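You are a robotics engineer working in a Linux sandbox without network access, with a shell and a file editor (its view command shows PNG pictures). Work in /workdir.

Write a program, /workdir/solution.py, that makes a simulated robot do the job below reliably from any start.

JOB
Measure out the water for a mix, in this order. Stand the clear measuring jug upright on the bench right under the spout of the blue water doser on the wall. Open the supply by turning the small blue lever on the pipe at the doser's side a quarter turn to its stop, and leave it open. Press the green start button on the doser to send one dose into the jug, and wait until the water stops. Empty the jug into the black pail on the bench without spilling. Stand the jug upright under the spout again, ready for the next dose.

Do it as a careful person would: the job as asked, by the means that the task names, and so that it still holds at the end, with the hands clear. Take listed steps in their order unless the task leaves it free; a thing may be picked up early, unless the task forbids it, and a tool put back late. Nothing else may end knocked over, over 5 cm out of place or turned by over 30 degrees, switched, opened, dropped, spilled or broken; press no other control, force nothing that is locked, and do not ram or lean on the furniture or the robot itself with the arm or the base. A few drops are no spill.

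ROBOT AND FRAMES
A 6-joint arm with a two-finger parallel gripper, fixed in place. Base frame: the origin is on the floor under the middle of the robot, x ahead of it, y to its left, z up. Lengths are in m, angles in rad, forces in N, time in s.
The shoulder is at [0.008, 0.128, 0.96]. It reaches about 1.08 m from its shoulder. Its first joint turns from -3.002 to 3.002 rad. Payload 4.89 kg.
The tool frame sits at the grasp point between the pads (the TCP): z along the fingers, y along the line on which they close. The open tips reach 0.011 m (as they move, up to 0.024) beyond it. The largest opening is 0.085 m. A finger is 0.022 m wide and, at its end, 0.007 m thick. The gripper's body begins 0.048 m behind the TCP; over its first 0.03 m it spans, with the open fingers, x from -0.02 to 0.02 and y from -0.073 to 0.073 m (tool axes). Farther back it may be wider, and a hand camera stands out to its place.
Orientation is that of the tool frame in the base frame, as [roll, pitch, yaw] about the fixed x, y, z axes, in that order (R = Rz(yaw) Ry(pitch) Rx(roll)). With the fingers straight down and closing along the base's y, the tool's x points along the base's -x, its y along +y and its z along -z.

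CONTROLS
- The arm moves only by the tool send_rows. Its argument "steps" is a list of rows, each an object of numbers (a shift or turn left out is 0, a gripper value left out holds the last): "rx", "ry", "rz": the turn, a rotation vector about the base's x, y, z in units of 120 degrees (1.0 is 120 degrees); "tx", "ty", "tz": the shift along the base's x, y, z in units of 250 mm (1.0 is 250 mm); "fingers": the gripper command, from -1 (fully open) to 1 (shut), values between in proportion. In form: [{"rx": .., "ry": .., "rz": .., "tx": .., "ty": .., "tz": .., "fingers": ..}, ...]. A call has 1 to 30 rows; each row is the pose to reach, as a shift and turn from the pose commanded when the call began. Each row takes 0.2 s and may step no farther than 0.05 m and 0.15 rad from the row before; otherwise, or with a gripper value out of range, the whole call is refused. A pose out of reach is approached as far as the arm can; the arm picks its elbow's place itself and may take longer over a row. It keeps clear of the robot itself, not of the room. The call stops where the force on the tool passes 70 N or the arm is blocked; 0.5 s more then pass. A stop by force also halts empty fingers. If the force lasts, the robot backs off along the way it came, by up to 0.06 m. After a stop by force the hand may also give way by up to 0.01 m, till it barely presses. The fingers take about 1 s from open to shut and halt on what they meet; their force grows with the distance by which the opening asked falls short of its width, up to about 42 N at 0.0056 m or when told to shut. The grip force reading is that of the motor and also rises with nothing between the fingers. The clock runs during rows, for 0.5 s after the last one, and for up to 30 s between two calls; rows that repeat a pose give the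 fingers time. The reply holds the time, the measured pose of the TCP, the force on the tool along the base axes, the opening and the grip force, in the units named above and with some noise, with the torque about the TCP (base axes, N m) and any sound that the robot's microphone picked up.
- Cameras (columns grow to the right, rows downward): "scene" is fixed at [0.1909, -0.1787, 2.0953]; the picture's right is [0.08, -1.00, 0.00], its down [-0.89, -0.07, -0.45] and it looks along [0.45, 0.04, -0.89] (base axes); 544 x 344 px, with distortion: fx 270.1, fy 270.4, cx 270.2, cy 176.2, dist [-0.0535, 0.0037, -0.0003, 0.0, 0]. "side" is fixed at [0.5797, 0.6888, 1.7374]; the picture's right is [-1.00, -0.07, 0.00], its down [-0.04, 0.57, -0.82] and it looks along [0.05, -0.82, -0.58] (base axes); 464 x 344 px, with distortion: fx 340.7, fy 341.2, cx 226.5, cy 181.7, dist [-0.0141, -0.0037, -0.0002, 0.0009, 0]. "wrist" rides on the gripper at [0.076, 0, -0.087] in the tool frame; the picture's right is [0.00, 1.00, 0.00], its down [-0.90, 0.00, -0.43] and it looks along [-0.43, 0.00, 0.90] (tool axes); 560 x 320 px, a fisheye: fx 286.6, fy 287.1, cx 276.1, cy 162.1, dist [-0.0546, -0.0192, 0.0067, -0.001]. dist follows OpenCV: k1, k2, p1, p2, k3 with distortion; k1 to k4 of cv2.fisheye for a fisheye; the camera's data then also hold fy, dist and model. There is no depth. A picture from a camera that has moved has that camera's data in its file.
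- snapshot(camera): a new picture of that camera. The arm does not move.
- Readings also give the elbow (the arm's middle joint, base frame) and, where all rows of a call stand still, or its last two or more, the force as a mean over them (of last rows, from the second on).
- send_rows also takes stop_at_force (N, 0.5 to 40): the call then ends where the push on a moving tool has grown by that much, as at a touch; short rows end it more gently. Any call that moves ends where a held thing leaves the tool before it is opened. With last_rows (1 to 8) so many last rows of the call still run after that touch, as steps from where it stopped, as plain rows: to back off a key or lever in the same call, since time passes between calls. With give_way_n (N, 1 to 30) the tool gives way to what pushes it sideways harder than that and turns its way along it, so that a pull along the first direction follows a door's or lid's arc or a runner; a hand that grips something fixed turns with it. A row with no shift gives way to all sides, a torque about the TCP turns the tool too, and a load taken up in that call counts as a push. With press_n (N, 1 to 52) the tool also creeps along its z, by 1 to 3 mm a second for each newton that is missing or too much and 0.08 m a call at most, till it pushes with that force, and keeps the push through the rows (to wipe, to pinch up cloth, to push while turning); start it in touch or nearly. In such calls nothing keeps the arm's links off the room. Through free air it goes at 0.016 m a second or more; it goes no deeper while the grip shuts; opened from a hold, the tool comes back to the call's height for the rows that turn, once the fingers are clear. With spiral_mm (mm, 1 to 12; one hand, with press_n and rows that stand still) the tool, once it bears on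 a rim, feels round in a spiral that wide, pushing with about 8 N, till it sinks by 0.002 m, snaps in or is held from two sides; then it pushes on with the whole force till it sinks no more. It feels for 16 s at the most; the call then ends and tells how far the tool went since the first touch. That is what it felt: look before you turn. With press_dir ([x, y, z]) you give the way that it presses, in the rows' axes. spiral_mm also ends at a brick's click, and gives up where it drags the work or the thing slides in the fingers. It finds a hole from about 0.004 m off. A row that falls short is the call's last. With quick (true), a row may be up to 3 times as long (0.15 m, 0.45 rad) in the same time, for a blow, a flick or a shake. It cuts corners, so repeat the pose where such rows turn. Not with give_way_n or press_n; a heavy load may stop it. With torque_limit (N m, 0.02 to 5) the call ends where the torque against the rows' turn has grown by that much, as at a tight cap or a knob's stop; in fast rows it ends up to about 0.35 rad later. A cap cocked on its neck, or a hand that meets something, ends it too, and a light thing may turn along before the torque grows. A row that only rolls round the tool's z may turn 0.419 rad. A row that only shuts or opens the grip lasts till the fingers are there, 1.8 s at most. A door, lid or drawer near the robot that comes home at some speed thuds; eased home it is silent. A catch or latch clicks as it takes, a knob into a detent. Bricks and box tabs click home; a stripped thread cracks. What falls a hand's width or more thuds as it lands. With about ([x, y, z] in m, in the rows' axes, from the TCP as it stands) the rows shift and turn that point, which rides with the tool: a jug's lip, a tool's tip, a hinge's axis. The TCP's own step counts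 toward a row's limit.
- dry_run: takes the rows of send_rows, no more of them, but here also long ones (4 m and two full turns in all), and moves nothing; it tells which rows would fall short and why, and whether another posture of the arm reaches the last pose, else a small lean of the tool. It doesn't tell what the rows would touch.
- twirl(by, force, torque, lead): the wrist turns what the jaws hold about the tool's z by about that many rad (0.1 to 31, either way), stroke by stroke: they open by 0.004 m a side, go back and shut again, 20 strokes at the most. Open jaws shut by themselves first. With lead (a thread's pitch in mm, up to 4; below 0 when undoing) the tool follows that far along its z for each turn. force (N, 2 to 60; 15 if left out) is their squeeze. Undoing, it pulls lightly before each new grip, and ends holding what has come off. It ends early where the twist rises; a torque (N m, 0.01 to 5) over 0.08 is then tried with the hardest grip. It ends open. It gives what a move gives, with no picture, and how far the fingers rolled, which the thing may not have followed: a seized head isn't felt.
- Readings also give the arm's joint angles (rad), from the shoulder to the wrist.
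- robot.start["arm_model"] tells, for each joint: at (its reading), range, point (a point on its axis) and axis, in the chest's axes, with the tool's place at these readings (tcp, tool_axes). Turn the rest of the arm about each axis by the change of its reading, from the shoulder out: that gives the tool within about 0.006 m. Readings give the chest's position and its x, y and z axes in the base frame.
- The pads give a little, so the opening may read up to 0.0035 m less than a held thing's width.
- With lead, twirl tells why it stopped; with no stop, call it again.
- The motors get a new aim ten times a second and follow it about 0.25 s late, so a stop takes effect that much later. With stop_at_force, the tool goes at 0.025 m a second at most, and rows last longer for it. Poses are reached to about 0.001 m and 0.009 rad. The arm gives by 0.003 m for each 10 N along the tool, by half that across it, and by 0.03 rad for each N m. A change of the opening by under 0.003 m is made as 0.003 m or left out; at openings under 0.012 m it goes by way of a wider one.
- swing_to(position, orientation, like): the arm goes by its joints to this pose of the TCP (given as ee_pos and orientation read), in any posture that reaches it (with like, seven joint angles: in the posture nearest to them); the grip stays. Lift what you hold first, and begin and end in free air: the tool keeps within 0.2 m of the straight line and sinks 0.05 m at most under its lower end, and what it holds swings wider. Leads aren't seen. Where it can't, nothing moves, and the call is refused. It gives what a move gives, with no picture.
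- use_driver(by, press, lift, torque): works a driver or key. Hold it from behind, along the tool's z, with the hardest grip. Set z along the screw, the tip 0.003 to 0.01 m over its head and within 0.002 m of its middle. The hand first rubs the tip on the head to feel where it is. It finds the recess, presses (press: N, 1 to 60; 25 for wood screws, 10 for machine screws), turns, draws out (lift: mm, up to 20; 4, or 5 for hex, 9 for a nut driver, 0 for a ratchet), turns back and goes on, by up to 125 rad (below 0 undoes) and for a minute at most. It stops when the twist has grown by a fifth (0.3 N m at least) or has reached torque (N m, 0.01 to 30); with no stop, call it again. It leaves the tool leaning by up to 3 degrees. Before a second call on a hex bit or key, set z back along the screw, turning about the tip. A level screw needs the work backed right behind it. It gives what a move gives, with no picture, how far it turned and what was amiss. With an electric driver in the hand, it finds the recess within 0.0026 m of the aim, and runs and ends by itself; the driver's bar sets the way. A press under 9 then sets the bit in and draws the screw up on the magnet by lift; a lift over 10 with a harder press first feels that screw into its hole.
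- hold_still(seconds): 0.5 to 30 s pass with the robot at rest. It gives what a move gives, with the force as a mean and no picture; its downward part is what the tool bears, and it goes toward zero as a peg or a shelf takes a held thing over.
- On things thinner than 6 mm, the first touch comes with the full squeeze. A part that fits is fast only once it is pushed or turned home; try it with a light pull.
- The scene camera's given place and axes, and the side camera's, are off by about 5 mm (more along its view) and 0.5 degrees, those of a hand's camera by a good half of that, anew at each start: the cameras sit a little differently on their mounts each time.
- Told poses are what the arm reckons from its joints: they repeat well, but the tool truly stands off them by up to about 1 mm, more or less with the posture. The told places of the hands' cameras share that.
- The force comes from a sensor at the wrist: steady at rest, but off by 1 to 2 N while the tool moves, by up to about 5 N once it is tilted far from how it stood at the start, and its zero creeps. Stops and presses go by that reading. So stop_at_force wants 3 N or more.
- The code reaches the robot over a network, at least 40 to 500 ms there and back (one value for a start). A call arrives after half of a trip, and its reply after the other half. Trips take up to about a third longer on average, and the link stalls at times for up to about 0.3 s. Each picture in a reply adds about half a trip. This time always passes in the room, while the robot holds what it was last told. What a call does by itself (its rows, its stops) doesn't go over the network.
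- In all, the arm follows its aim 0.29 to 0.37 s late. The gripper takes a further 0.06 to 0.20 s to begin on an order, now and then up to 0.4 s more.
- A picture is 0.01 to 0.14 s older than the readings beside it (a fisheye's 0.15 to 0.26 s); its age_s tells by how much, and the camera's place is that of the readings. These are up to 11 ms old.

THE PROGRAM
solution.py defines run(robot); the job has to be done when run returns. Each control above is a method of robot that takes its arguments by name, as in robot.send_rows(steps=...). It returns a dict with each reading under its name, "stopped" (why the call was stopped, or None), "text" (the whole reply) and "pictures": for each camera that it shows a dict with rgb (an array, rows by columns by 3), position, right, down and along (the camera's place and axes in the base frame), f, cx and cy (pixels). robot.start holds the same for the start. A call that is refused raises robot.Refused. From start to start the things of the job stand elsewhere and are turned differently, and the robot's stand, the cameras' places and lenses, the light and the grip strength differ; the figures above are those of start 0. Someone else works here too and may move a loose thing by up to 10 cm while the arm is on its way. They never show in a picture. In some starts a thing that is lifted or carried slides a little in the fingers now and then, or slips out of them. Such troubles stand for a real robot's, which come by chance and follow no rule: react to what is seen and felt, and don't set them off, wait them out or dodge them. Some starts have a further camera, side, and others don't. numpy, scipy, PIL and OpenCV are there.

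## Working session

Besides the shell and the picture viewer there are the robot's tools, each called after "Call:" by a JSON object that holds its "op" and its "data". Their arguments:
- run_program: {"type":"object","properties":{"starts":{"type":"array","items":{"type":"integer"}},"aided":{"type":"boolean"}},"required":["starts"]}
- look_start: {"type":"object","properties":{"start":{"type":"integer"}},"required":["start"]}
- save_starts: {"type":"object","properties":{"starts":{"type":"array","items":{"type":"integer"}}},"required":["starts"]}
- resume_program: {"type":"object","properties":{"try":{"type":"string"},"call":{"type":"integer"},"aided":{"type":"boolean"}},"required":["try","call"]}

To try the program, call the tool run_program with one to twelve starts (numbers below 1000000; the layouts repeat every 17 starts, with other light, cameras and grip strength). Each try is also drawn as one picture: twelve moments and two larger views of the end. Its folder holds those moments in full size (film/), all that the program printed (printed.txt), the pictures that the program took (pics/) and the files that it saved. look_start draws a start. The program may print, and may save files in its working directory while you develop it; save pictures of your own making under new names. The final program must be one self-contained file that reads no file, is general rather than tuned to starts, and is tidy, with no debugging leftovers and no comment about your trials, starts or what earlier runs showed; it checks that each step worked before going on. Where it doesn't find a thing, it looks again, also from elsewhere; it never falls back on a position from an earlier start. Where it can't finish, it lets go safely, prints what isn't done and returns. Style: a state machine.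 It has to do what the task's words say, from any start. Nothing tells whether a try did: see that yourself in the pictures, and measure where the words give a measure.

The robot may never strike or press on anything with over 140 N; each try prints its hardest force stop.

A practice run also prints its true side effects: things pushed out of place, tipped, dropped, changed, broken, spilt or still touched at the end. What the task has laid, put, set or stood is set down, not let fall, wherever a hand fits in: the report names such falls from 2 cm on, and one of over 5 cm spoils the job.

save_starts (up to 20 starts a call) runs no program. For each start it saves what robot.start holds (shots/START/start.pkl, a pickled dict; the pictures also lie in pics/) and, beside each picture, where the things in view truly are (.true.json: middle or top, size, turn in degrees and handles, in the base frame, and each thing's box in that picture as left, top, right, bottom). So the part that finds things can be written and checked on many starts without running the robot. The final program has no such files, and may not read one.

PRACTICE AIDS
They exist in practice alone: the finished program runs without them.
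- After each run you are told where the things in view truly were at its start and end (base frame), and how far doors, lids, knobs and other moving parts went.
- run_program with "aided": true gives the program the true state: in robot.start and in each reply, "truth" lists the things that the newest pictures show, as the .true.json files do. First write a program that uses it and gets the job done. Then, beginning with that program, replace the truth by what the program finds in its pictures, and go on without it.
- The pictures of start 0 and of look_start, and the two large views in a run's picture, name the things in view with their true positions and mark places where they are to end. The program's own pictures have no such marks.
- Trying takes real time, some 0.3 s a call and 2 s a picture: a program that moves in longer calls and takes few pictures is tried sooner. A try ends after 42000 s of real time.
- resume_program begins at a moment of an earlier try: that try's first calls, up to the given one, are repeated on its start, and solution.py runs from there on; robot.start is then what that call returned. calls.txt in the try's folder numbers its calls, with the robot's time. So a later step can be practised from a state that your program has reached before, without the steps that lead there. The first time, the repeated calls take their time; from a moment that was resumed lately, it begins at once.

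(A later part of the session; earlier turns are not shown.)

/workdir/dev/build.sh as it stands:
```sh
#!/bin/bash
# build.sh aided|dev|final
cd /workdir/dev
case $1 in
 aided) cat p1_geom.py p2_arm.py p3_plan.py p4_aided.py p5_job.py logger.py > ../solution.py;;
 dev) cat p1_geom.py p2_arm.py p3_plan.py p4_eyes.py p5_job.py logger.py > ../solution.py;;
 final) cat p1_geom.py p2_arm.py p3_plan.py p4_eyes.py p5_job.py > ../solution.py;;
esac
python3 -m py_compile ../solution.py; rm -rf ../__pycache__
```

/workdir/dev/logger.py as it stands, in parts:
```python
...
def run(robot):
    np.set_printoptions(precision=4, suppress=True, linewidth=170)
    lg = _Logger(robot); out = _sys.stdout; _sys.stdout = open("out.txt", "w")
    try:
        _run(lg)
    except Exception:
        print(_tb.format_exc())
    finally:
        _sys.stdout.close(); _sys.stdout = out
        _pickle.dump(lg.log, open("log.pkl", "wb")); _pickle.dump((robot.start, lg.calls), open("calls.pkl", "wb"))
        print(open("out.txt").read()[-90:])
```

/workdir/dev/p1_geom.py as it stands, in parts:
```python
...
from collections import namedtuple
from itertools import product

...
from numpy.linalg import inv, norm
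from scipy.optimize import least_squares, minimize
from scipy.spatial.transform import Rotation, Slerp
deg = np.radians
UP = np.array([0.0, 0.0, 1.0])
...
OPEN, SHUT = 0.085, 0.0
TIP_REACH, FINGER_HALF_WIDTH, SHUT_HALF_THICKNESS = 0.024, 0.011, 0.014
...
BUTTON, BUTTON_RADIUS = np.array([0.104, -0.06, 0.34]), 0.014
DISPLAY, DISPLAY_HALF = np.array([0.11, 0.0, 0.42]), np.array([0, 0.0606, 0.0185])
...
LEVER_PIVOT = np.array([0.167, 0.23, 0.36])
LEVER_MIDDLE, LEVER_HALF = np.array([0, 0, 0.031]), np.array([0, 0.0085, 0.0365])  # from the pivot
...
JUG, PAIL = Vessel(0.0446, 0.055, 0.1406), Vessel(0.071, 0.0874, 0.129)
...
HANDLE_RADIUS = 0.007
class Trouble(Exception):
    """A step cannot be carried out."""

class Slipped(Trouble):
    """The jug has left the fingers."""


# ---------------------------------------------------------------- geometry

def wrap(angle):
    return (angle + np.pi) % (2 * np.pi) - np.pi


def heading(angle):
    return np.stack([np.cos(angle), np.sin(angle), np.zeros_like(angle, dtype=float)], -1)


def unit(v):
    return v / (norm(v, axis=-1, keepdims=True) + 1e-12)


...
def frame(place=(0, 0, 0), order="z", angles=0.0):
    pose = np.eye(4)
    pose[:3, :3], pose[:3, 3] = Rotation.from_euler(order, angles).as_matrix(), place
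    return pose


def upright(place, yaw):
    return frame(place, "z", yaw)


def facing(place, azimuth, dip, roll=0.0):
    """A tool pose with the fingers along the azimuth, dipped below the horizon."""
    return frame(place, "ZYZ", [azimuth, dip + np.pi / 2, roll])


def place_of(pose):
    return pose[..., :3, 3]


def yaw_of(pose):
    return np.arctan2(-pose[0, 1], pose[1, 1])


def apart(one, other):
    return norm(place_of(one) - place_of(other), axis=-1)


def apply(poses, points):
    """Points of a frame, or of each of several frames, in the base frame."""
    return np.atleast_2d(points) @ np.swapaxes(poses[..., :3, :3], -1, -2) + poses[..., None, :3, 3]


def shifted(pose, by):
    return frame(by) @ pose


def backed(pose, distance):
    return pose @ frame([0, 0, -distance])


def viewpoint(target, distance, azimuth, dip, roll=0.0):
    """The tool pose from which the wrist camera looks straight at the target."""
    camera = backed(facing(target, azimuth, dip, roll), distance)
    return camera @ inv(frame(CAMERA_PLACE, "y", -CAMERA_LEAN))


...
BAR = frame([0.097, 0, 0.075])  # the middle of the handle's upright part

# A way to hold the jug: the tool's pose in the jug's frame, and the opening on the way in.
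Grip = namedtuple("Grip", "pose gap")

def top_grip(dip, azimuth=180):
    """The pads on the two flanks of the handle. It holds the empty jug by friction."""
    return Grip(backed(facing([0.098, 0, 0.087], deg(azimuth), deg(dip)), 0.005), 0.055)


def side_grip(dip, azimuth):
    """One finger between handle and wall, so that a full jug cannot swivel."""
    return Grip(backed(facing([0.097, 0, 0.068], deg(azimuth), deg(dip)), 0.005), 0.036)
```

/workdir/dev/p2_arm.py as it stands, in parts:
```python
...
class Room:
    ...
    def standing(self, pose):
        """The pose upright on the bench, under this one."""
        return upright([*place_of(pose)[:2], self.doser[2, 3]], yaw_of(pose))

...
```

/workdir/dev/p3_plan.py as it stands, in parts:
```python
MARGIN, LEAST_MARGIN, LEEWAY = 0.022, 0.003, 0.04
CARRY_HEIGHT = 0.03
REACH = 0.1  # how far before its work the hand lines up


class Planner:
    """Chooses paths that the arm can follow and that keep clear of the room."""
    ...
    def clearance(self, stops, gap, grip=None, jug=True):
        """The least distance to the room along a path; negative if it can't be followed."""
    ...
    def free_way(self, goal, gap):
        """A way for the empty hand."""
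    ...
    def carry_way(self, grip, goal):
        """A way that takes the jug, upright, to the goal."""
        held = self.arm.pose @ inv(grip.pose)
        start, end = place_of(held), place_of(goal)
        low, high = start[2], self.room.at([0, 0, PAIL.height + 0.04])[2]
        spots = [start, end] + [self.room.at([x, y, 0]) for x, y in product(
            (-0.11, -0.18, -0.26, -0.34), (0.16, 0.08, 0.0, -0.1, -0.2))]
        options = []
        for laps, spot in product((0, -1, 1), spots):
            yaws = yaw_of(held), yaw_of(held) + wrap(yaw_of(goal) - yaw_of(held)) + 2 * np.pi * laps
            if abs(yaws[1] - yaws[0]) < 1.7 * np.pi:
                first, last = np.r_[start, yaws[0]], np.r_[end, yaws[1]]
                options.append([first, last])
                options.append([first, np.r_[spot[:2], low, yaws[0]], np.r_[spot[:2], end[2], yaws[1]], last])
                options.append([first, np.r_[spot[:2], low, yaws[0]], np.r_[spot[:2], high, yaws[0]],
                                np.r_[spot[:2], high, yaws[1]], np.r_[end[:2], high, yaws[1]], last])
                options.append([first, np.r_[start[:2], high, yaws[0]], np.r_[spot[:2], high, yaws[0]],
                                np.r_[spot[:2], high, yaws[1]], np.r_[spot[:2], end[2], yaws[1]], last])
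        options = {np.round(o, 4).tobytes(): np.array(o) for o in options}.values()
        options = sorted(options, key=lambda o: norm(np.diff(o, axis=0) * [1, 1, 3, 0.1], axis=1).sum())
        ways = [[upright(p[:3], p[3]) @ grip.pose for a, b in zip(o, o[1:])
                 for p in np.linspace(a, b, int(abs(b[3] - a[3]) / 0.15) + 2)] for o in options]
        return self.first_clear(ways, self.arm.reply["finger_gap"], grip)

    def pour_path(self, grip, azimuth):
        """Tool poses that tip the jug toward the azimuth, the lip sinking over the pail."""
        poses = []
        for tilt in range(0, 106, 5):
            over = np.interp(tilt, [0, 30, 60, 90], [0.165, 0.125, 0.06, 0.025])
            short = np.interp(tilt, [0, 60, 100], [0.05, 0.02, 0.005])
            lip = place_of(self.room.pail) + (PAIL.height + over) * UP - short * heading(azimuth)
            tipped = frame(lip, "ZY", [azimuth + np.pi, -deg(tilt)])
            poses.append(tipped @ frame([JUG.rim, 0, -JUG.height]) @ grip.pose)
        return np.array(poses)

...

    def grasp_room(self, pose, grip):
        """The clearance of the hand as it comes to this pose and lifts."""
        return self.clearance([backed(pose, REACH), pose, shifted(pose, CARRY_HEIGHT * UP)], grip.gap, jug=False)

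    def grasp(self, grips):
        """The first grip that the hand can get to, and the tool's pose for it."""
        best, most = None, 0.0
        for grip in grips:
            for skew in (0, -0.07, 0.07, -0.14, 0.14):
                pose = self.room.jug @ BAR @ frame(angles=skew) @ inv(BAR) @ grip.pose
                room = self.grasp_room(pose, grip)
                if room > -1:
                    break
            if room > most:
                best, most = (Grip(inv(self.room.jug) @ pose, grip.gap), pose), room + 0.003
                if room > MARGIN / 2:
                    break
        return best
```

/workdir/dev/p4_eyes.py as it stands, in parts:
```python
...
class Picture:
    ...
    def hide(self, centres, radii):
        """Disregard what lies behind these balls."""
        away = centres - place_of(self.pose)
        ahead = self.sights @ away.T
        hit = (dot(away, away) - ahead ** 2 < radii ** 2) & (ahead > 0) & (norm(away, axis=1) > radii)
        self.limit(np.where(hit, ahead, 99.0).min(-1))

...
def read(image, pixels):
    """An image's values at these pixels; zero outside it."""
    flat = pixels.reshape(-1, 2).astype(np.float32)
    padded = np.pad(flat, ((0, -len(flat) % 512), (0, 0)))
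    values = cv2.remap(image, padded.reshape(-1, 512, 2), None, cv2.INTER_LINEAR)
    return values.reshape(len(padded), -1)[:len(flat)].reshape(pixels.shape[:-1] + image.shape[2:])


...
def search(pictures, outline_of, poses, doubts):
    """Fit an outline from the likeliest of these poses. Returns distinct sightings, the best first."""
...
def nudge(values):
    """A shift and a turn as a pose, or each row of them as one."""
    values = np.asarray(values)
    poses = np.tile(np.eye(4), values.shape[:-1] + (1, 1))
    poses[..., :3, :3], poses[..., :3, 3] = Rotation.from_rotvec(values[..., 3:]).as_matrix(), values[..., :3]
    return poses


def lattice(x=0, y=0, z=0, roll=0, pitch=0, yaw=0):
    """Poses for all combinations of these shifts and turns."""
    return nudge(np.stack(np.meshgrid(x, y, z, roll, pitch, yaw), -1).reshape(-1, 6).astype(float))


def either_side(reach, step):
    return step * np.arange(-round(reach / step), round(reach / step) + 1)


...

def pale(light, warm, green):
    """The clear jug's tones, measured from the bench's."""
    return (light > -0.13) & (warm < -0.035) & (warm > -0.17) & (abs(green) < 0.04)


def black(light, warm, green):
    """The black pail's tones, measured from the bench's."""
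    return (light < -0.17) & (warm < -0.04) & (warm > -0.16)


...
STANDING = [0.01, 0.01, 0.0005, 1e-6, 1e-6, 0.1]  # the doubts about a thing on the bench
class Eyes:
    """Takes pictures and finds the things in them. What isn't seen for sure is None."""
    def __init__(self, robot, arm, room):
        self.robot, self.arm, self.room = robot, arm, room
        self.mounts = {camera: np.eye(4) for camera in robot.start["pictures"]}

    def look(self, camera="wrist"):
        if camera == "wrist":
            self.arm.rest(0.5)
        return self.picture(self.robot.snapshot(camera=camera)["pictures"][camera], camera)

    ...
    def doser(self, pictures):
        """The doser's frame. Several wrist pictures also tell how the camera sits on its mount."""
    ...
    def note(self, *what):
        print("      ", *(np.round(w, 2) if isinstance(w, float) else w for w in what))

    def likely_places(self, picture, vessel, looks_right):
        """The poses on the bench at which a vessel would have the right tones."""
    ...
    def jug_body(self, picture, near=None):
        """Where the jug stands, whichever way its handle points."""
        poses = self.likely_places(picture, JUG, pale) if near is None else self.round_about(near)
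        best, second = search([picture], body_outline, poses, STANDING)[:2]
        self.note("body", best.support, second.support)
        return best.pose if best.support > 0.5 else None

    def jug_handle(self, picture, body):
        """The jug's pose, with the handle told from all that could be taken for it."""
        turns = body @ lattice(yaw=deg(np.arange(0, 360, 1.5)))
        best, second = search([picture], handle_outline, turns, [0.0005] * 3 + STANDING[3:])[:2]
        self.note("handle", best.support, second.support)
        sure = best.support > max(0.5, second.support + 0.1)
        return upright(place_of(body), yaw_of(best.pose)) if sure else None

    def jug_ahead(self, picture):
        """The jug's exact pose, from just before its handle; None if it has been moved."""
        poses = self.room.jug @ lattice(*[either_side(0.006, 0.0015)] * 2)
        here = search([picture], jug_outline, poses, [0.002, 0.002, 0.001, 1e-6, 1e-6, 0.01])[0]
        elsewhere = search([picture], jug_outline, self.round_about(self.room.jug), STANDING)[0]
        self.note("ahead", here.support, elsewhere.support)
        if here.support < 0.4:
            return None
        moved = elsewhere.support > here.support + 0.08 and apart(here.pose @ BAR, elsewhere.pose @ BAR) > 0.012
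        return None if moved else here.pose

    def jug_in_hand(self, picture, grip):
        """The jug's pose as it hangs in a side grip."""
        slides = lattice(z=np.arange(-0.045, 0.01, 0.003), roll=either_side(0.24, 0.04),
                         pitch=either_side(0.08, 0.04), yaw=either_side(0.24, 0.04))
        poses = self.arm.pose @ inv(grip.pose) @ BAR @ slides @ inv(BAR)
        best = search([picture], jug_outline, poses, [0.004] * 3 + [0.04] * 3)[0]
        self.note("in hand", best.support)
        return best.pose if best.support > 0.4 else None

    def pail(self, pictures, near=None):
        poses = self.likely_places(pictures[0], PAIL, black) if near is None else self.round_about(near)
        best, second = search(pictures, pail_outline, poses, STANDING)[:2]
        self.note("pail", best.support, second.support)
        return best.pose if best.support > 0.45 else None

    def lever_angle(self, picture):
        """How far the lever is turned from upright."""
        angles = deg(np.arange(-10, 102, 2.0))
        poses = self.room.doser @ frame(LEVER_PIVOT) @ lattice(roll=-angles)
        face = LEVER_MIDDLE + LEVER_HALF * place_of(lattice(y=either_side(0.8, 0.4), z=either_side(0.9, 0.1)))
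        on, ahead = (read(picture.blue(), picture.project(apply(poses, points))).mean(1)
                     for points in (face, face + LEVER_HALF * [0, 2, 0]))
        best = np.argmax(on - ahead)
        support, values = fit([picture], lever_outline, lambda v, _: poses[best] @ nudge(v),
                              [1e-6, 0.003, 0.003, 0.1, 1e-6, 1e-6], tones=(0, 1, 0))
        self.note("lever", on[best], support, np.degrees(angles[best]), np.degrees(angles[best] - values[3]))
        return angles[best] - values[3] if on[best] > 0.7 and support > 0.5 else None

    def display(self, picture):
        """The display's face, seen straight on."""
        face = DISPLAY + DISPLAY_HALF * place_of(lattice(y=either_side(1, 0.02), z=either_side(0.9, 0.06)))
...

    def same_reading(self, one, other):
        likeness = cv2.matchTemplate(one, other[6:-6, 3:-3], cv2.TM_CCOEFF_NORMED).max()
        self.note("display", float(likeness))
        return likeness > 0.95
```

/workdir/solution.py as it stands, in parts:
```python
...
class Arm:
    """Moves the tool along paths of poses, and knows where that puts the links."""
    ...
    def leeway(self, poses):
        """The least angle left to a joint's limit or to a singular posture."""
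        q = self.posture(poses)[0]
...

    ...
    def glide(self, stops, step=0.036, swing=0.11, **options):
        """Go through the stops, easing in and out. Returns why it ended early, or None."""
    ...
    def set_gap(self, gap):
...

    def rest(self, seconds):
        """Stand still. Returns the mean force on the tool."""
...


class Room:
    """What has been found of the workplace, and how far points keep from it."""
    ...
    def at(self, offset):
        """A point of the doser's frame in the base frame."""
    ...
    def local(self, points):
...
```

```bash
cd /workdir/dev && cp p5_job.py old/p5_job_aided.py && cp p3_plan.py old/p3_plan_aided.py && python3 - <<'E'
s=open('p4_eyes.py').read()
s=s.replace("return (light < -0.17) & (warm < -0.04) & (warm > -0.16)","return (light < -0.125) & (warm < -0.04) & (warm > -0.16)")
s=s.replace("if here.support < 0.4:","if here.support < 0.33:")
a=s.index("    def pail(self"); b=s.index("    def lever_angle")
s=s[:a]+'''    def pail(self, pictures):
        """Where the black pail stands. The first picture must show the bench around it."""
        best, second = search(pictures, pail_outline, self.likely_places(pictures[0], PAIL, black), STANDING)[:2]
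        self.note("pail", best.support, second.support)
        return best.pose if best.support > 0.52 else None

    def pail_past_jug(self, picture, jug):
        """Where the pail stands while the held jug hides a part of it."""
        pictures = [self.look("scene"), picture]
        for each in pictures:
            each.hide(apply(jug, np.linspace(0.1, 0.9, 5)[:, None] * JUG.height * UP), JUG.rim + 0.003)
        return self.pail(pictures)

    def align_scene(self):
        """Turn the scene camera on its mount, so that it sees the pail where the wrist camera does."""
        picture = self.look("scene")
        poses = self.room.pail @ lattice(*[either_side(0.03, 0.003)] * 2)
        seen = search([picture], pail_outline, poses, STANDING)[0]
        self.note("scene", seen.support)
        if seen.support > 0.55:
            sights = [unit(apply(inv(picture.pose) @ pose, PAIL.height * UP)[0]) for pose in (seen.pose, self.room.pail)]
            self.mounts["scene"] = self.mounts["scene"] @ nudge([0, 0, 0, *np.cross(*sights)])

'''+s[b:]
a=s.index("    def same_reading")
s=s[:a].rstrip()+"\n"
s=s.replace('''def pale(light''','''def likeness(one, other):
    """How alike two views of the display are, up to 1."""
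    return cv2.matchTemplate(one, other[6:-6, 3:-3], cv2.TM_CCOEFF_NORMED).max()


def pale(light''')
s=s.replace('''    def jug_in_hand(self, picture, grip):
        """The jug's pose as it hangs in a side grip."""''','''    def jug_in_hand(self, picture, held):
        """The true pose of the jug in a side grip, which is taken to hold it at this pose."""''')
s=s.replace('''        slides = lattice(z=np.arange(-0.045, 0.01, 0.003), roll=either_side(0.24, 0.04),
                         pitch=either_side(0.08, 0.04), yaw=either_side(0.24, 0.04))
        poses = self.arm.pose @ inv(grip.pose) @ BAR @ slides @ inv(BAR)
        best = search([picture], jug_outline, poses, [0.004] * 3 + [0.04] * 3)[0]
''','''        slides = lattice(z=np.arange(-0.044, 0.013, 0.004), roll=either_side(0.35, 0.05),
                         pitch=either_side(0.15, 0.05), yaw=either_side(0.25, 0.05))
        best = search([picture], jug_outline, held @ BAR @ slides @ inv(BAR), [0.004] * 3 + [0.04] * 3)[0]
''')
s=s.replace("return best.pose if best.support > 0.4 else None","return best.pose if best.support > 0.45 else None")
s=s.replace("self.mounts = {camera: np.eye(4) for camera in robot.start[\"pictures\"]}","self.mounts = {\"wrist\": np.eye(4), \"scene\": np.eye(4)}  # from a camera's told pose to its true one")
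open('p4_eyes.py','w').write(s)

s=open('p1_geom.py').read()
s=s.replace('''

class Slipped(Trouble):
    """The jug has left the fingers."""
''','')
s=s.replace('''# A way to hold the jug: the tool's pose in the jug's frame, and the opening on the way in.
Grip = namedtuple("Grip", "pose gap")''','''# A way to hold the jug: the tool's pose in the jug's frame, the opening on the way in,
# and whether the wrist camera sees the held jug.
Grip = namedtuple("Grip", "pose gap in_view")''')
s=s.replace("deg(dip)), 0.005), 0.055)","deg(dip)), 0.005), 0.055, False)").replace("deg(dip)), 0.005), 0.036)","deg(dip)), 0.005), 0.036, True)")
open('p1_geom.py','w').write(s)

s=open('p3_plan.py').read()
s=s.replace('''        start, end = place_of(held), place_of(goal)
        low, high = start[2], self.room.at([0, 0, PAIL.height + 0.04])[2]
''','''        low, high = max(held[2, 3], self.room.doser[2, 3] + CARRY_HEIGHT), self.room.pail[2, 3] + PAIL.height + 0.05
        start, end = np.r_[held[:2, 3], low], place_of(goal)
''')
a=s.index("    def pour_path(self"); b=s.index("    def grasp_room")
s=s[:a]+'''    def pour_path(self, grip, azimuth, first=0, last=FULL_TILT):
        """Tool poses that tip the jug toward the azimuth, the lip sinking over the pail."""
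        poses = []
        for tilt in np.linspace(first, last, abs(last - first) // 5 + 1):
            over = np.interp(tilt, [0, 15, 30, 60, 90], [0.19, 0.175, 0.142, 0.068, 0.03])
            short = np.interp(tilt, [0, 60, 100], [0.05, 0.02, 0.005])
            lip = place_of(self.room.pail) + (PAIL.height + over) * UP - short * heading(azimuth)
            tipped = frame(lip, "ZY", [azimuth + np.pi, -deg(tilt)])
            poses.append(tipped @ frame([JUG.rim, 0, -JUG.height]) @ grip.pose)
        return np.array(poses)

    def pour_azimuths(self, grip):
        """The directions in which the jug can be tipped into the pail, the easiest first."""
        now = yaw_of(self.arm.pose @ inv(grip.pose)) + np.pi
        rated = []
        for azimuth in deg(np.arange(-180, 180, 6)):
            path = self.pour_path(grip, azimuth)
            if self.clearance(path, self.arm.reply["finger_gap"], grip) > MARGIN / 2:
                rated.append((0.12 * abs(wrap(azimuth - now)) - min(self.arm.leeway(path), 0.4), azimuth))
        return [azimuth for _, azimuth in sorted(rated)]

'''+s[b:]
s=s.replace("REACH = 0.1  # how far before its work the hand lines up\n","REACH = 0.1  # how far before its work the hand lines up\nDRY_TILT, FULL_TILT = 50, 105  # in degrees: a dose stays in the jug at the one and is out at the other\n")
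s=s.replace('''        """The first grip that the hand can get to, and the tool's pose for it."""''','''        """The first grip that the hand can get to, turned a little about the handle if need be; or None."""''')
s=s.replace("best, most = (Grip(inv(self.room.jug) @ pose, grip.gap), pose), room + 0.003","best, most = grip._replace(pose=inv(self.room.jug) @ pose), room + 0.003")
open('p3_plan.py','w').write(s)
s=open('p1_geom.py').read()
s=s.replace("from itertools import product","from itertools import cycle, islice, product").replace("from scipy.optimize import least_squares, minimize","from scipy.optimize import least_squares")
open('p1_geom.py','w').write(s)
E
cat > p5_job.py <<'E'


# ---------------------------------------------------------------- the job

UNDER_SPOUT = 0.012   # how far the jug may stand from the spout's line
HANDLE_YAW = deg(80)  # where the handle is left pointing, from the doser's x
LEVER_OPEN = deg(85)  # the least angle seen of a lever that is at its stop
FULL_WEIGHT = 2.6     # the least that the jug weighs with a dose, in N
DOSE_WEIGHT = 1.5     # the least that pouring takes off, in N
MOST_STEPS, MOST_SETBACKS = 90, 10

SIDE_GRIPS = [side_grip(dip, azimuth) for azimuth, dip in product((-110, 110), (40, 50))]
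FULL_GRIPS = SIDE_GRIPS + [side_grip(dip, azimuth) for azimuth, dip in product((-95, 95, -120, 120), (40, 55))]
EMPTY_GRIPS = [top_grip(90), top_grip(70), *SIDE_GRIPS, top_grip(55), top_grip(90, 0), top_grip(70, 0)]

# Views: the camera's distance, then its azimuth from the doser's x, its dip and its roll in degrees.
PANEL_VIEWS = [(0.28, -30, 5, 40), (0.26, 0, 5, 0), (0.28, 20, 25, -40), (0.38, -10, 25, 0),
               (0.3, -15, 5, 0), (0.3, 10, 15, 0)]
JUG_VIEWS = [(0.26, -20, 65), (0.26, 35, 62), (0.26, -70, 62), (0.28, 0, 85), (0.26, -20, 50), (0.26, 10, 45),
             (0.26, -45, 40)]
LEVER_VIEWS = [(0.22, 0, 25), (0.24, -12, 15), (0.26, 10, 30)]
DISPLAY_VIEWS = [(0.26, 0, 5), (0.3, 0, 15)]
# Looks over the bench: the point looked at in the doser's frame, the azimuth and the fingers' opening.
OVERVIEWS = [(-0.2, -0.06, 0, SHUT), (-0.12, 0.08, -30, OPEN), (-0.15, -0.3, -30, OPEN), (-0.05, 0, -15, OPEN)]


class Job:
    """Each state is a method that does one step, checks it and returns the next state."""

    def __init__(self, robot):
        self.arm, self.room = Arm(robot), Room()
        self.planner, self.eyes = Planner(self.arm, self.room), Eyes(robot, self.arm, self.room)
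        self.overviews = cycle(OVERVIEWS)
        self.grip = None           # how the jug is held, while it is
        self.pour_azimuth = None
        self.blank_display = None  # what the display showed before the dose
        self.presses = 0
        self.supply_open = self.pressed = self.dosed = self.tipped = self.emptied = self.finished = False

    def run(self):
        state, setbacks = self.find_doser, 0
        for _ in range(MOST_STEPS):
            print(f"{self.arm.reply['time']:6.1f} s  {state.__name__}")
            try:
                state = state()
            except Trouble as trouble:
                print(f"          {trouble}")
                state, setbacks = self.recover, setbacks + 1
            if self.finished:
                return print("Done: the dose is in the pail, and the jug stands under the spout.")
            if setbacks > MOST_SETBACKS:
                break
        return self.give_up()

    # -- moving

    @property
    def held(self):
        """The pose of the jug in the hand."""
        return self.arm.pose @ inv(self.grip.pose)

    def check_hold(self):
        if self.grip is not None and self.arm.reply["finger_gap"] < HANDLE_RADIUS:
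            self.room.jug, self.grip = self.room.standing(self.held), None
            raise Trouble("the jug has slipped out of the fingers")

    def go(self, stops, **options):
        ended = self.arm.glide(stops, **options)
        self.check_hold()
        if ended:
            raise Trouble(f"a move ended early: {ended}")

    def try_travel(self, goal, gap):
        """Take the empty hand to this pose and opening, if there is a clear way."""
        fits = self.planner.clearance([goal], gap) > LEAST_MARGIN
        way = fits and self.planner.free_way(goal, max(gap, self.arm.gap))
        if way:
            self.arm.gap = gap
            self.go(way[1:])
        return bool(way)

    def travel(self, goal, gap):
        if not self.try_travel(goal, gap):
            raise Trouble("there is no clear way for the hand")

    def back_off(self):
        self.go([backed(self.arm.pose, REACH)], step=0.015)

    def carry(self, way):
        full = self.dosed and not self.emptied
        self.go(way, step=0.016 if full else 0.022, swing=0.07 if full else 0.1)

    def looks(self, target, views, gap=OPEN):
        """Wrist pictures of the target, one by one, from those views that the hand can get to."""
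        for distance, azimuth, *lean in views:
            if self.try_travel(viewpoint(target, distance, yaw_of(self.room.doser) + deg(azimuth), *deg(lean)), gap):
                yield self.eyes.look()

    def overview(self, x, y, azimuth, gap):
        """At most one picture of the bench, from high above it."""
        return list(islice(self.looks(self.room.at([x, y, 0]), [(0.58, azimuth, dip) for dip in (70, 55, 45)], gap), 1))

    # -- finding things

    def find_doser(self):
        lookout = self.arm.base + [0.40, -0.08, 0.38]
        if self.arm.pose[2, 2] < -0.9:
            self.try_travel(facing(lookout, 0, deg(80)), OPEN)
        for azimuth, dip in product((0, -35, 35), (25, 40)):
            if self.try_travel(facing(lookout, deg(azimuth), deg(dip)), OPEN):
                self.room.doser = self.eyes.doser([self.eyes.look()])
                if self.room.doser is not None:
                    return self.measure_doser
        raise Trouble("the doser is not in sight")

    def measure_doser(self):
        panel = self.room.at((DISPLAY + BUTTON * [1, 0, 1]) / 2)
        self.room.doser = self.eyes.doser(list(islice(self.looks(panel, PANEL_VIEWS), 4)))
        if self.room.doser is None:
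            raise Trouble("the pictures of the doser do not agree")
        return self.survey

    def survey(self):
        """Look over the bench, from further places if need be, for the pail and the jug."""
        jug = pail = None
        for view in islice(self.overviews, len(OVERVIEWS)):
            for picture in self.overview(*view):
                if jug is None and (jug := self.eyes.jug_body(picture)) is not None:
                    self.room.jug = jug
                if pail is None and (pail := self.eyes.pail([picture])) is not None:
                    self.room.pail = pail
                    self.eyes.align_scene()
            if jug is not None and pail is not None:
                return self.check_jug
        raise Trouble(f"the {'jug' if jug is None else 'pail'} is not in sight")

    def check_jug(self):
        """Take a close look at the jug, and choose the next step by it."""
        for picture in self.looks(place_of(self.room.jug) + 0.1 * UP, JUG_VIEWS):
            body = self.eyes.jug_body(picture, near=self.room.jug)
            if body is None:
                continue
            moved, self.room.jug = apart(body, self.room.jug) > 0.04, body
            if moved:
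                return self.check_jug
            jug = self.eyes.jug_handle(picture, body)
            if jug is not None:
                self.room.jug = jug
                return self.next_step()
        raise Trouble("the jug and its handle cannot be made out")

    def next_step(self):
        if self.pressed and not self.emptied:
            return self.lift_full_jug if self.dosed else self.await_dose
        under_spout = apart(self.room.standing(self.room.jug), self.room.doser) < UNDER_SPOUT
        if not under_spout or not (self.emptied or self.planner.grasp(SIDE_GRIPS)):
            return self.take_empty_jug
        if not self.supply_open:
            return self.open_supply
        return self.finish if self.emptied else self.press_start

    # -- handling the jug

    def take_jug(self, grips):
        """Grip the handle and lift. Returns the weight, or None if the jug is no longer where it was."""
        arm, grip = self.arm, self.planner.grasp(grips)
        if grip is None:
            raise Trouble("the hand cannot get at the jug's handle")
        lined_up = backed(self.room.jug @ grip.pose, REACH)
        self.travel(lined_up, grip.gap)
        for short in (0.04, 0.0):
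            jug = self.eyes.jug_ahead(self.eyes.look())
            if jug is None or arm.glide([backed(jug @ grip.pose, short)], step=0.005, stop_at_force=5):
                return self.go([lined_up], step=0.015)
            self.room.jug = jug
        unloaded = arm.rest(0.6)
        arm.set_gap(SHUT)
        if not HANDLE_RADIUS < arm.reply["finger_gap"] < 3 * HANDLE_RADIUS:
            arm.set_gap(grip.gap)
            return self.go([lined_up], step=0.015)
        self.grip = grip
        self.go([shifted(arm.pose, CARRY_HEIGHT * UP)], step=0.006)
        weight = (unloaded - arm.rest(0.8))[2]
        self.check_hold()
        self.eyes.note("weight", weight)
        return weight

    def see_hold(self, picture):
        """Follow the jug's slide in the fingers. Tells whether it was seen."""
        self.check_hold()
        jug = self.eyes.jug_in_hand(picture, self.held)
        if jug is not None:
            self.grip = self.grip._replace(pose=inv(jug) @ self.arm.pose)
        return jug is not None

    def set_down(self):
        """Lower the jug where it is until the bench takes it, and let go."""
        sink = max(self.room.local(place_of(self.held))[2], 0) + 0.012
        touched = self.arm.glide([shifted(self.arm.pose, -sink * UP)], step=0.003, stop_at_force=4)
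        self.check_hold()
        if not touched:
            raise Trouble("the jug has not met the bench")
        self.room.jug, gap, self.grip = self.room.standing(self.held), self.grip.gap, None
        self.arm.set_gap(gap)
        self.back_off()

    def take_empty_jug(self):
        return self.check_jug if self.take_jug(EMPTY_GRIPS) is None else self.stand_jug

    def way_to_spout(self):
        """A way for the jug to under the spout or, failing that, to where it can be gripped anew."""
        for (x, y), turn in product(((0, 0), (-0.2, 0.11), (-0.14, 0.14)), (0, 20, -20, 40, -40, 60)):
            goal = self.room.doser @ upright([x, y, 0], HANDLE_YAW + deg(turn))
            if self.planner.grasp_room(goal @ self.grip.pose, self.grip) > MARGIN / 2:
                way = self.planner.carry_way(self.grip, shifted(goal, CARRY_HEIGHT * UP))
                if way:
                    return way
        raise Trouble("there is no clear way for the jug")

    def stand_jug(self):
        """Carry the jug under the spout, make up for any slide that can be seen, and set it down."""
        if self.grip.in_view:
            self.see_hold(self.eyes.look())
        self.carry(self.way_to_spout())
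        if self.grip.in_view and self.see_hold(self.eyes.look()):
            self.carry(self.way_to_spout())
        self.set_down()
        return self.check_jug

    # -- working the doser

    def see_lever(self):
        for picture in self.looks(self.room.at(LEVER_PIVOT + [0, 0.02, 0.02]), LEVER_VIEWS):
            angle = self.eyes.lever_angle(picture)
            if angle is not None:
                return angle
        raise Trouble("the lever is not in sight")

    def see_display(self):
        for picture in self.looks(self.room.at(DISPLAY), DISPLAY_VIEWS):
            return self.eyes.display(picture)
        raise Trouble("the display cannot be looked at")

    def lever_finger(self, angle, out=0.0):
        """The shut fingertips against the lever's flank, with the lever at this angle."""
        spoke, ahead = np.array([0, np.sin(angle), np.cos(angle)]), np.array([0, np.cos(angle), -np.sin(angle)])
        behind = LEVER_HALF[1] + SHUT_HALF_THICKNESS * abs(ahead[1]) + 0.012 * abs(ahead[2])
        place = LEVER_PIVOT + 0.049 * spoke - behind * ahead + [0.003 - out, 0, 0]
        return backed(self.room.doser @ facing(place, 0, deg(15)), 0.012)

    def open_supply(self):
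        """Push the lever round with the shut fingers, and down until its stop is felt."""
        arm = self.arm
        if self.blank_display is None:
            self.blank_display = self.see_display()
        start = min(self.see_lever(), deg(70)) - deg(14)
        self.travel(self.lever_finger(start, REACH), SHUT)
        if arm.glide([self.lever_finger(start)], step=0.005, stop_at_force=8):
            raise Trouble("the fingers have met something beside the lever")
        for angle in np.linspace(start, deg(85), int((deg(85) - start) / deg(17)) + 2)[1:]:
            self.go([self.lever_finger(angle - deg(7)), self.lever_finger(angle)], step=0.003)
        felt_stop = arm.glide([shifted(arm.pose, -0.035 * UP)], step=0.002, stop_at_force=14)
        self.go([shifted(arm.pose, 0.025 * UP)], step=0.01)
        self.go([shifted(arm.pose, -REACH * self.room.doser[:3, 0])], step=0.025)
        self.supply_open = bool(felt_stop) and self.see_lever() > LEVER_OPEN
        if not self.supply_open:
            raise Trouble("the lever is not at its stop")
        return self.check_jug

    def button_finger(self, depth):
        """The edge of the shut fingertips on the start button's axis."""
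        pose = self.room.doser @ facing(BUTTON + [depth, 0, 0], 0, deg(25))
        return pose @ frame([FINGER_HALF_WIDTH, 0, -TIP_REACH])

    def press_start(self):
        """Press the button, a little harder each time that it has not started the doser."""
        self.travel(self.button_finger(-0.06), SHUT)
        self.go([self.button_finger(-0.02)], step=0.02)
        self.pressed, self.presses = True, self.presses + 1
        self.arm.glide([self.button_finger(0.025)], step=0.003, stop_at_force=min(12 * self.presses, 40))
        self.eyes.note("heard", self.arm.reply.get("heard"))
        self.go([self.button_finger(-0.06)], step=0.02)
        return self.await_dose

    def await_dose(self):
        """Watch the display until it has stopped counting."""
        shown = self.see_display()
        for _ in range(20):
            self.arm.rest(2.0)
            before, shown = shown, self.eyes.display(self.eyes.look())
            self.eyes.note("display", float(likeness(before, shown)), float(likeness(self.blank_display, shown)))
            if likeness(before, shown) > 0.94:
                self.pressed = self.dosed = likeness(self.blank_display, shown) < 0.7
                if not self.dosed:
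                    raise Trouble("the doser has not started")
                return self.check_jug
        raise Trouble("the doser is still counting")

    # -- pouring

    def lift_full_jug(self):
        weight = self.take_jug(FULL_GRIPS)
        if weight is None:
            return self.check_jug
        if weight > FULL_WEIGHT:
            return self.poise_jug
        if not self.tipped:
            raise Trouble("the jug is too light to hold a dose")
        self.emptied = True
        return self.stand_jug

    def see_jug_and_pail(self):
        picture = self.eyes.look()
        if not self.see_hold(picture):
            raise Trouble("the jug is not seen in the hand")
        pail = self.eyes.pail_past_jug(picture, self.held)
        if pail is None:
            raise Trouble("the pail is not in sight")
        self.room.pail = pail

    def poise_jug(self):
        """Bring the full jug over the pail's near side."""
        self.see_jug_and_pail()
        for self.pour_azimuth in self.planner.pour_azimuths(self.grip):
            way = self.planner.carry_way(self.grip, self.tipping(0, 0)[0] @ inv(self.grip.pose))
            if way:
                self.carry(way)
                return self.pour
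        raise Trouble("there is no way to pour into the pail")

    def tipping(self, first, last):
        return self.planner.pour_path(self.grip, self.pour_azimuth, first, last)

    def pour(self):
        """Tip the jug in two stages, aiming anew before each, and weigh what has left it."""
        full = self.arm.rest(0.8)
        for first, last, swing in ((0, DRY_TILT, 0.05), (DRY_TILT, FULL_TILT, 0.02)):
            way_back = self.tipping(first, 0)
            self.see_jug_and_pail()
            path = self.tipping(first, last)
            self.eyes.note("re-aim", apart(path[0], self.arm.pose) * 100)
            if apart(path[0], self.arm.pose) > 0.025 or self.arm.leeway(path) < LEEWAY:
                self.go(way_back, step=0.015, swing=0.05)
                return self.poise_jug
            self.go(path, step=0.015, swing=swing)
        self.arm.rest(2.0)
        self.tipped = True
        self.go(self.tipping(FULL_TILT, 0), swing=0.08)
        self.eyes.note("poured", (self.arm.rest(0.8) - full)[2])
        self.emptied = (self.arm.rest(0.8) - full)[2] > DOSE_WEIGHT
        if not self.emptied:
            raise Trouble("the jug has not become lighter")
        return self.stand_jug

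    # -- ending

    def finish(self):
        """See that the supply is still open, and take the hand away."""
        self.supply_open = self.see_lever() > LEVER_OPEN
        if not self.supply_open:
            return self.open_supply
        self.overview(*OVERVIEWS[0])
        self.finished = True
        return None

    def put_back(self):
        """Stand the held jug where it was taken from or, if it is low over the bench, where it is."""
        way = self.planner.carry_way(self.grip, shifted(self.room.jug, CARRY_HEIGHT * UP))
        if way:
            self.carry(way)
        elif self.room.local(place_of(self.held))[2] > 2 * CARRY_HEIGHT:
            raise Trouble("there is no clear way to put the jug back")
        self.set_down()

    def recover(self):
        """Free the hand, and look at everything anew."""
        if self.grip is not None:
            self.put_back()
        elif self.planner.clearance([self.arm.pose], self.arm.gap) < MARGIN:
            self.back_off()
        return self.find_doser if self.room.doser is None else self.measure_doser

    def give_up(self):
        try:
            try:
                self.recover()
            except Trouble:
                if self.grip is not None:
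                    self.set_down()
        except Trouble as trouble:
            print(f"The hand could not be freed: {trouble}")
        steps = {"opening the supply": self.supply_open, "sending a dose": self.dosed,
                 "emptying the jug": self.emptied, "standing the jug under the spout": False}
        print("Not done:", ", ".join(step for step, done in steps.items() if not done))


def run(robot):
    Job(robot).run()
E
sed -i 's/print(open("out.txt").read()\[-90:\])/print(open("out.txt").read()[-70:])/' logger.py
./build.sh dev; python3 -m pyflakes ../solution.py 2>/dev/null | head; wc -l ../solution.py
```

```text
1329 ../solution.py
```

Call:
{"op": "run_program", "data": {"starts": [17,21], "aided": true}}

```text
start 17: the program ran to its end; ended at 244 s after 125 calls; force stops 0; side effects: none; picture: runs/011_start17/film.png
truly, at the start (base frame, m): measuring jug middle [0.464, 0.026, 0.93], turned 76.0 degrees; doser stand top [0.79, -0.15, 0.86], turned -90.0 degrees; doser stop valve middle [0.963, 0.08, 1.246], turned to 0.0 degrees (shut 0.0, open 90.0); doser start button middle [0.895, -0.21, 1.2], slid to -0.0 (shut 0.0, open 0.004); mixing pail middle [0.455, -0.419, 0.925], turned -84.0 degrees
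truly, at the end (base frame, m): measuring jug middle [0.793, -0.125, 0.93], turned 80.0 degrees; doser stand top [0.79, -0.15, 0.86], turned -90.0 degrees; doser stop valve middle [0.963, 0.106, 1.22], turned to 90.0 degrees (shut 0.0, open 90.0); doser start button middle [0.895, -0.21, 1.2], slid to -0.0 (shut 0.0, open 0.004); mixing pail middle [0.455, -0.419, 0.925], turned -84.0 degrees; crusted spatula middle [0.466, -0.23, 0.87], turned 2.0 degrees
truly, parts that move: doser stop valve turns from 0 (shut) to 90 (open) degrees: 0 at the start, 0 to 90 on the way, 90 at the end; doser start button slides from 0 (shut) to 4 (open) mm: -0 at the start, -0 to 3.3 on the way, -0 at the end; doser dial turns from 0 (shut) to 120 (open) degrees: 0 at the start, 0 to 0 on the way, 0 at the end; tap spout turns from 0 (shut) to 60 (open) degrees: 0 at the start, 0 to 0 on the way, 0 at the end
42
Done: the dose is in the pail, and the jug stands under the spout.

start 21: the program ran to its end; ended at 301 s after 136 calls; force stops 0; side effects: none; picture: runs/011_start21/film.png
truly, at the start (base frame, m): measuring jug middle [0.578, -0.153, 0.93], turned -1.0 degrees; doser stand top [0.69, -0.2, 0.86], turned -90.0 degrees; doser stop valve middle [0.863, 0.03, 1.246], turned to 0.0 degrees (shut 0.0, open 90.0); doser start button middle [0.795, -0.26, 1.2], slid to -0.0 (shut 0.0, open 0.004); mixing pail middle [0.362, -0.464, 0.925], turned 48.0 degrees
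truly, at the end (base frame, m): measuring jug middle [0.692, -0.174, 0.93], turned 81.0 degrees; doser stand top [0.69, -0.2, 0.86], turned -90.0 degrees; doser stop valve middle [0.863, 0.056, 1.22], turned to 90.0 degrees (shut 0.0, open 90.0); doser start button middle [0.795, -0.26, 1.2], slid to -0.0 (shut 0.0, open 0.004); mixing pail middle [0.362, -0.464, 0.925], turned 48.0 degrees; crusted spatula middle [0.43, -0.28, 0.87], turned 2.0 degrees
truly, parts that move: doser stop valve turns from 0 (shut) to 90 (open) degrees: 0 at the start, 0 to 90 on the way, 90 at the end; doser start button slides from 0 (shut) to 4 (open) mm: -0 at the start, -0 to 3.4 on the way, -0 at the end; doser dial turns from 0 (shut) to 120 (open) degrees: 0 at the start, 0 to 0 on the way, 0 at the end; tap spout turns from 0 (shut) to 60 (open) degrees: 0 at the start, 0 to 0 on the way, 0 at the end
11
Done: the dose is in the pail, and the jug stands under the spout.
```

```bash
cd /workdir && cat runs/011_start17/out.txt && ls runs/011_start17 && python3 dev/inhand.py runs/011_start17 runs/011_start21
```

```text
   0.0 s  find_doser
       doser 0.89
   6.5 s  measure_doser
       doser 0.89
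  23.5 s  survey
       body 0.74 0.44
       pail 0.72 0.46
       scene 0.82
  27.7 s  check_jug
       body 0.79 0.28
       handle 0.71 0.3
  32.2 s  take_empty_jug
       ahead 0.66 0.65
       ahead 0.6 0.58
       weight 0.97
  52.8 s  stand_jug
  65.2 s  check_jug
       body 0.8 0.32
       handle 0.74 0.27
  71.5 s  open_supply
       lever 1.0 0.88 0.0 -0.57
       lever 0.93 0.9 84.0 89.56
 114.2 s  check_jug
       body 0.79 0.28
       handle 0.74 0.26
 120.0 s  press_start
       heard click
 131.5 s  await_dose
       display 1.0 0.18
 138.6 s  check_jug
       body 0.81 0.3
       handle 0.73 0.28
 143.0 s  lift_full_jug
       ahead 0.67 0.7
       ahead 0.66 0.64
       weight 4.09
 163.0 s  poise_jug
       in hand 0.69
       pail 0.73 0.41
 174.6 s  pour
       in hand 0.66
       pail 0.69 0.42
       re-aim 0.31
       in hand 0.67
       pail 0.66 0.42
       re-aim 0.09
       poured 2.74
 208.8 s  stand_jug
       in hand 0.65
       in hand 0.67
 227.9 s  check_jug
       body 0.79 0.29
       handle 0.73 0.28
 232.6 s  finish
       lever 0.91 0.9 86.0 89.42
Done: the dose is in the pail, and the jug stands under the spout.
calls.pkl
calls.txt
film
film.png
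log.pkl
out.txt
pics
printed.txt
solution.py
runs/011_start17
runs/011_start21
```

View /workdir/runs/011_start21/film.png

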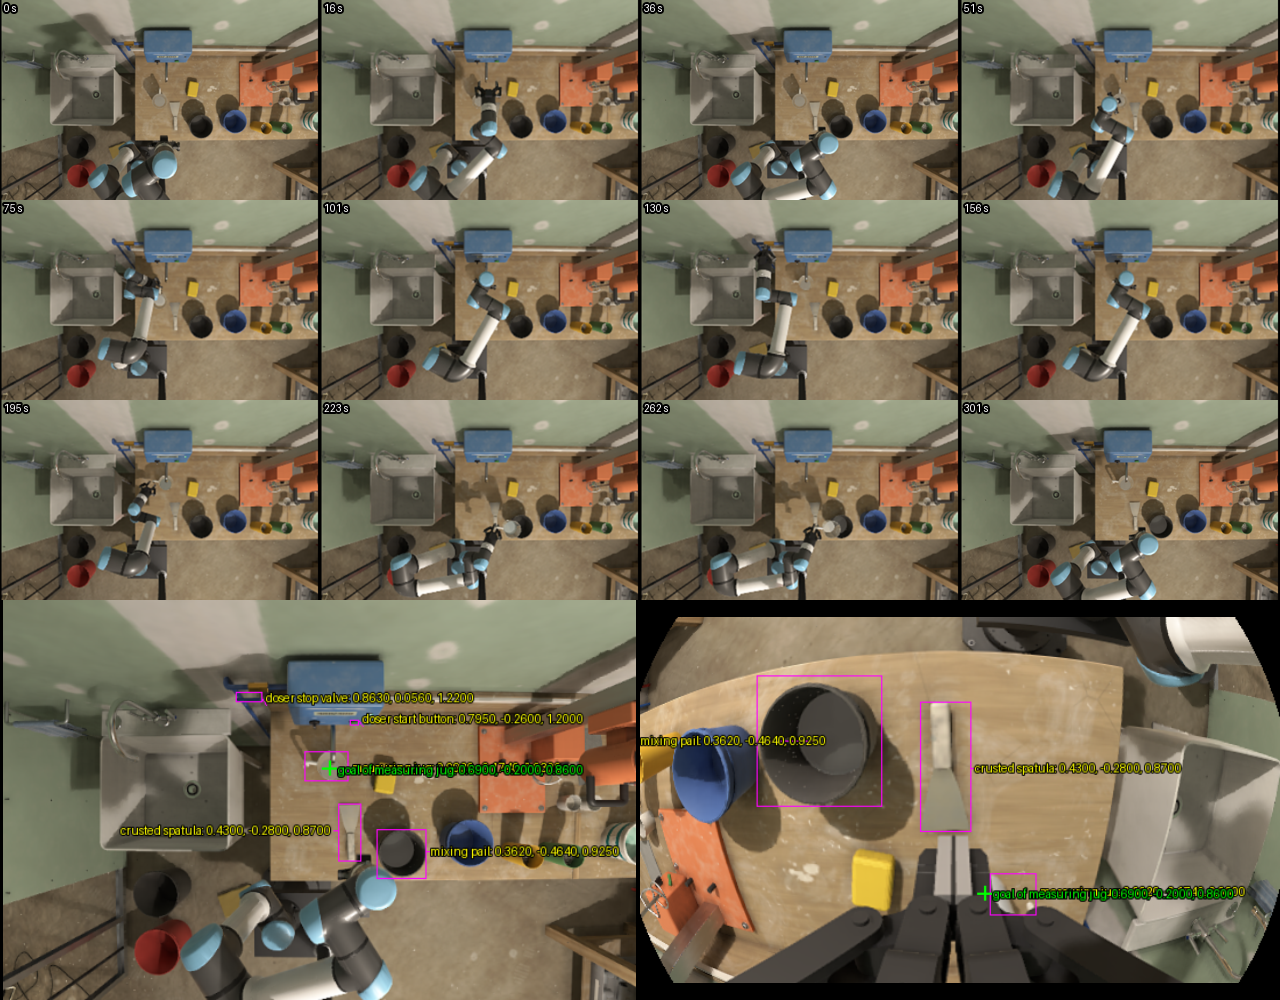

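```bash
cd /workdir && cat runs/011_start21/out.txt | tr -s ' ' | tr '\n' ';' ; cat dev/inhand.py
```

```text
 0.0 s find_doser; doser 0.89; 7.2 s measure_doser; doser 0.89; 28.2 s survey; body 0.76 0.51; pail 0.81 0.48; scene 0.76; 34.5 s check_jug; body 0.8 0.37; handle 0.43 0.28; body 0.79 0.32; handle 0.43 0.32; body 0.77 0.49; handle 0.71 0.3; 52.5 s take_empty_jug; ahead 0.65 0.63; ahead 0.66 0.62; weight 0.76; 76.5 s stand_jug; in hand 0.6; in hand 0.67; 96.8 s check_jug; body 0.82 0.36; handle 0.76 0.3; 102.1 s open_supply; lever 1.0 0.9 0.0 -0.24; lever 0.96 0.9 86.0 89.43; 151.1 s check_jug; body 0.82 0.36; handle 0.77 0.32; 157.3 s press_start; heard click; 169.9 s await_dose; display 1.0 0.19; 178.5 s check_jug; body 0.82 0.33; handle 0.78 0.32; 184.1 s lift_full_jug; ahead 0.71 0.71; ahead 0.66 0.65; weight 3.91; 208.1 s poise_jug; in hand 0.67; pail 0.7 0.64; 221.5 s pour; in hand 0.61; pail 0.71 0.45; re-aim 0.64; in hand 0.7; pail 0.67 0.46; re-aim 0.52; poured 2.99; 260.2 s stand_jug; in hand 0.65; in hand 0.68; 281.7 s check_jug; body 0.81 0.32; handle 0.77 0.33; 287.0 s finish; lever 0.93 0.9 86.0 89.11;Done: the dose is in the pail, and the jug stands under the spout.;import sys,pickle,numpy as np
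from scipy.spatial.transform import Rotation
np.set_printoptions(precision=3,suppress=True,linewidth=170)
verbose='-v' in sys.argv
for d in [a for a in sys.argv[1:] if a!='-v']:
    start,calls=pickle.load(open(f'{d}/calls.pkl','rb')); print(d); last=start; ref=None; pj=pp=None; held=False
    for i,(n,r) in enumerate(calls):
        if n not in('snapshot','dry_run'):
            last=r
            if r.get('stopped') and 'stop_at' not in r['stopped'] and verbose: print('   ',i+1,r['tag'],r['stopped'])
        if n in ('snapshot','dry_run'): continue
        T=r.get('truth') or []
        J=[t for t in T if t['name']=='measuring jug']; P=[t for t in T if t['name']=='mixing pail' and t['centre'][1]>-.6]
        if P:
            p=np.array(max(P,key=lambda t:t['centre'][1])['centre'])
            if pp is not None and np.abs(p-pp).max()>.003: print(f"  {i+1} t{last['time']} {r['tag']} PAIL {pp}->{p} tcp {np.array(last['ee_pos'])}")
            pp=p
        if not J: continue
        J=J[0]; R=Rotation.from_euler('xyz',last['orientation']).as_matrix(); c0=np.array(J['centre'])
        if not 0.005<last['finger_gap']<0.03:
            if pj is not None and not held and np.abs(c0-pj).max()>.003: print(f"  {i+1} t{last['time']} {r['tag']} JUG {pj}->{c0} yaw {J['yaw']} tilt {J['tilt']} tcp {np.array(last['ee_pos'])}")
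            pj=c0; held=False; ref=None; continue
        held=True
        h=(np.array(J['handles'][0])-last['ee_pos'])@R; c=(c0-last['ee_pos'])@R
        if ref is None: ref=(h,c)
        if verbose or max(np.abs(h-ref[0]).max(),np.abs(c-ref[1]).max())>.004:
            print(f"  {i+1} t{last['time']} {r['tag']} tilt {J['tilt']} dh {h-ref[0]} dc {c-ref[1]} gap {last['finger_gap']} g {last['grip_force']} Fz {last['wrist_force'][2]}")
            if not verbose: ref=(h,c)
```

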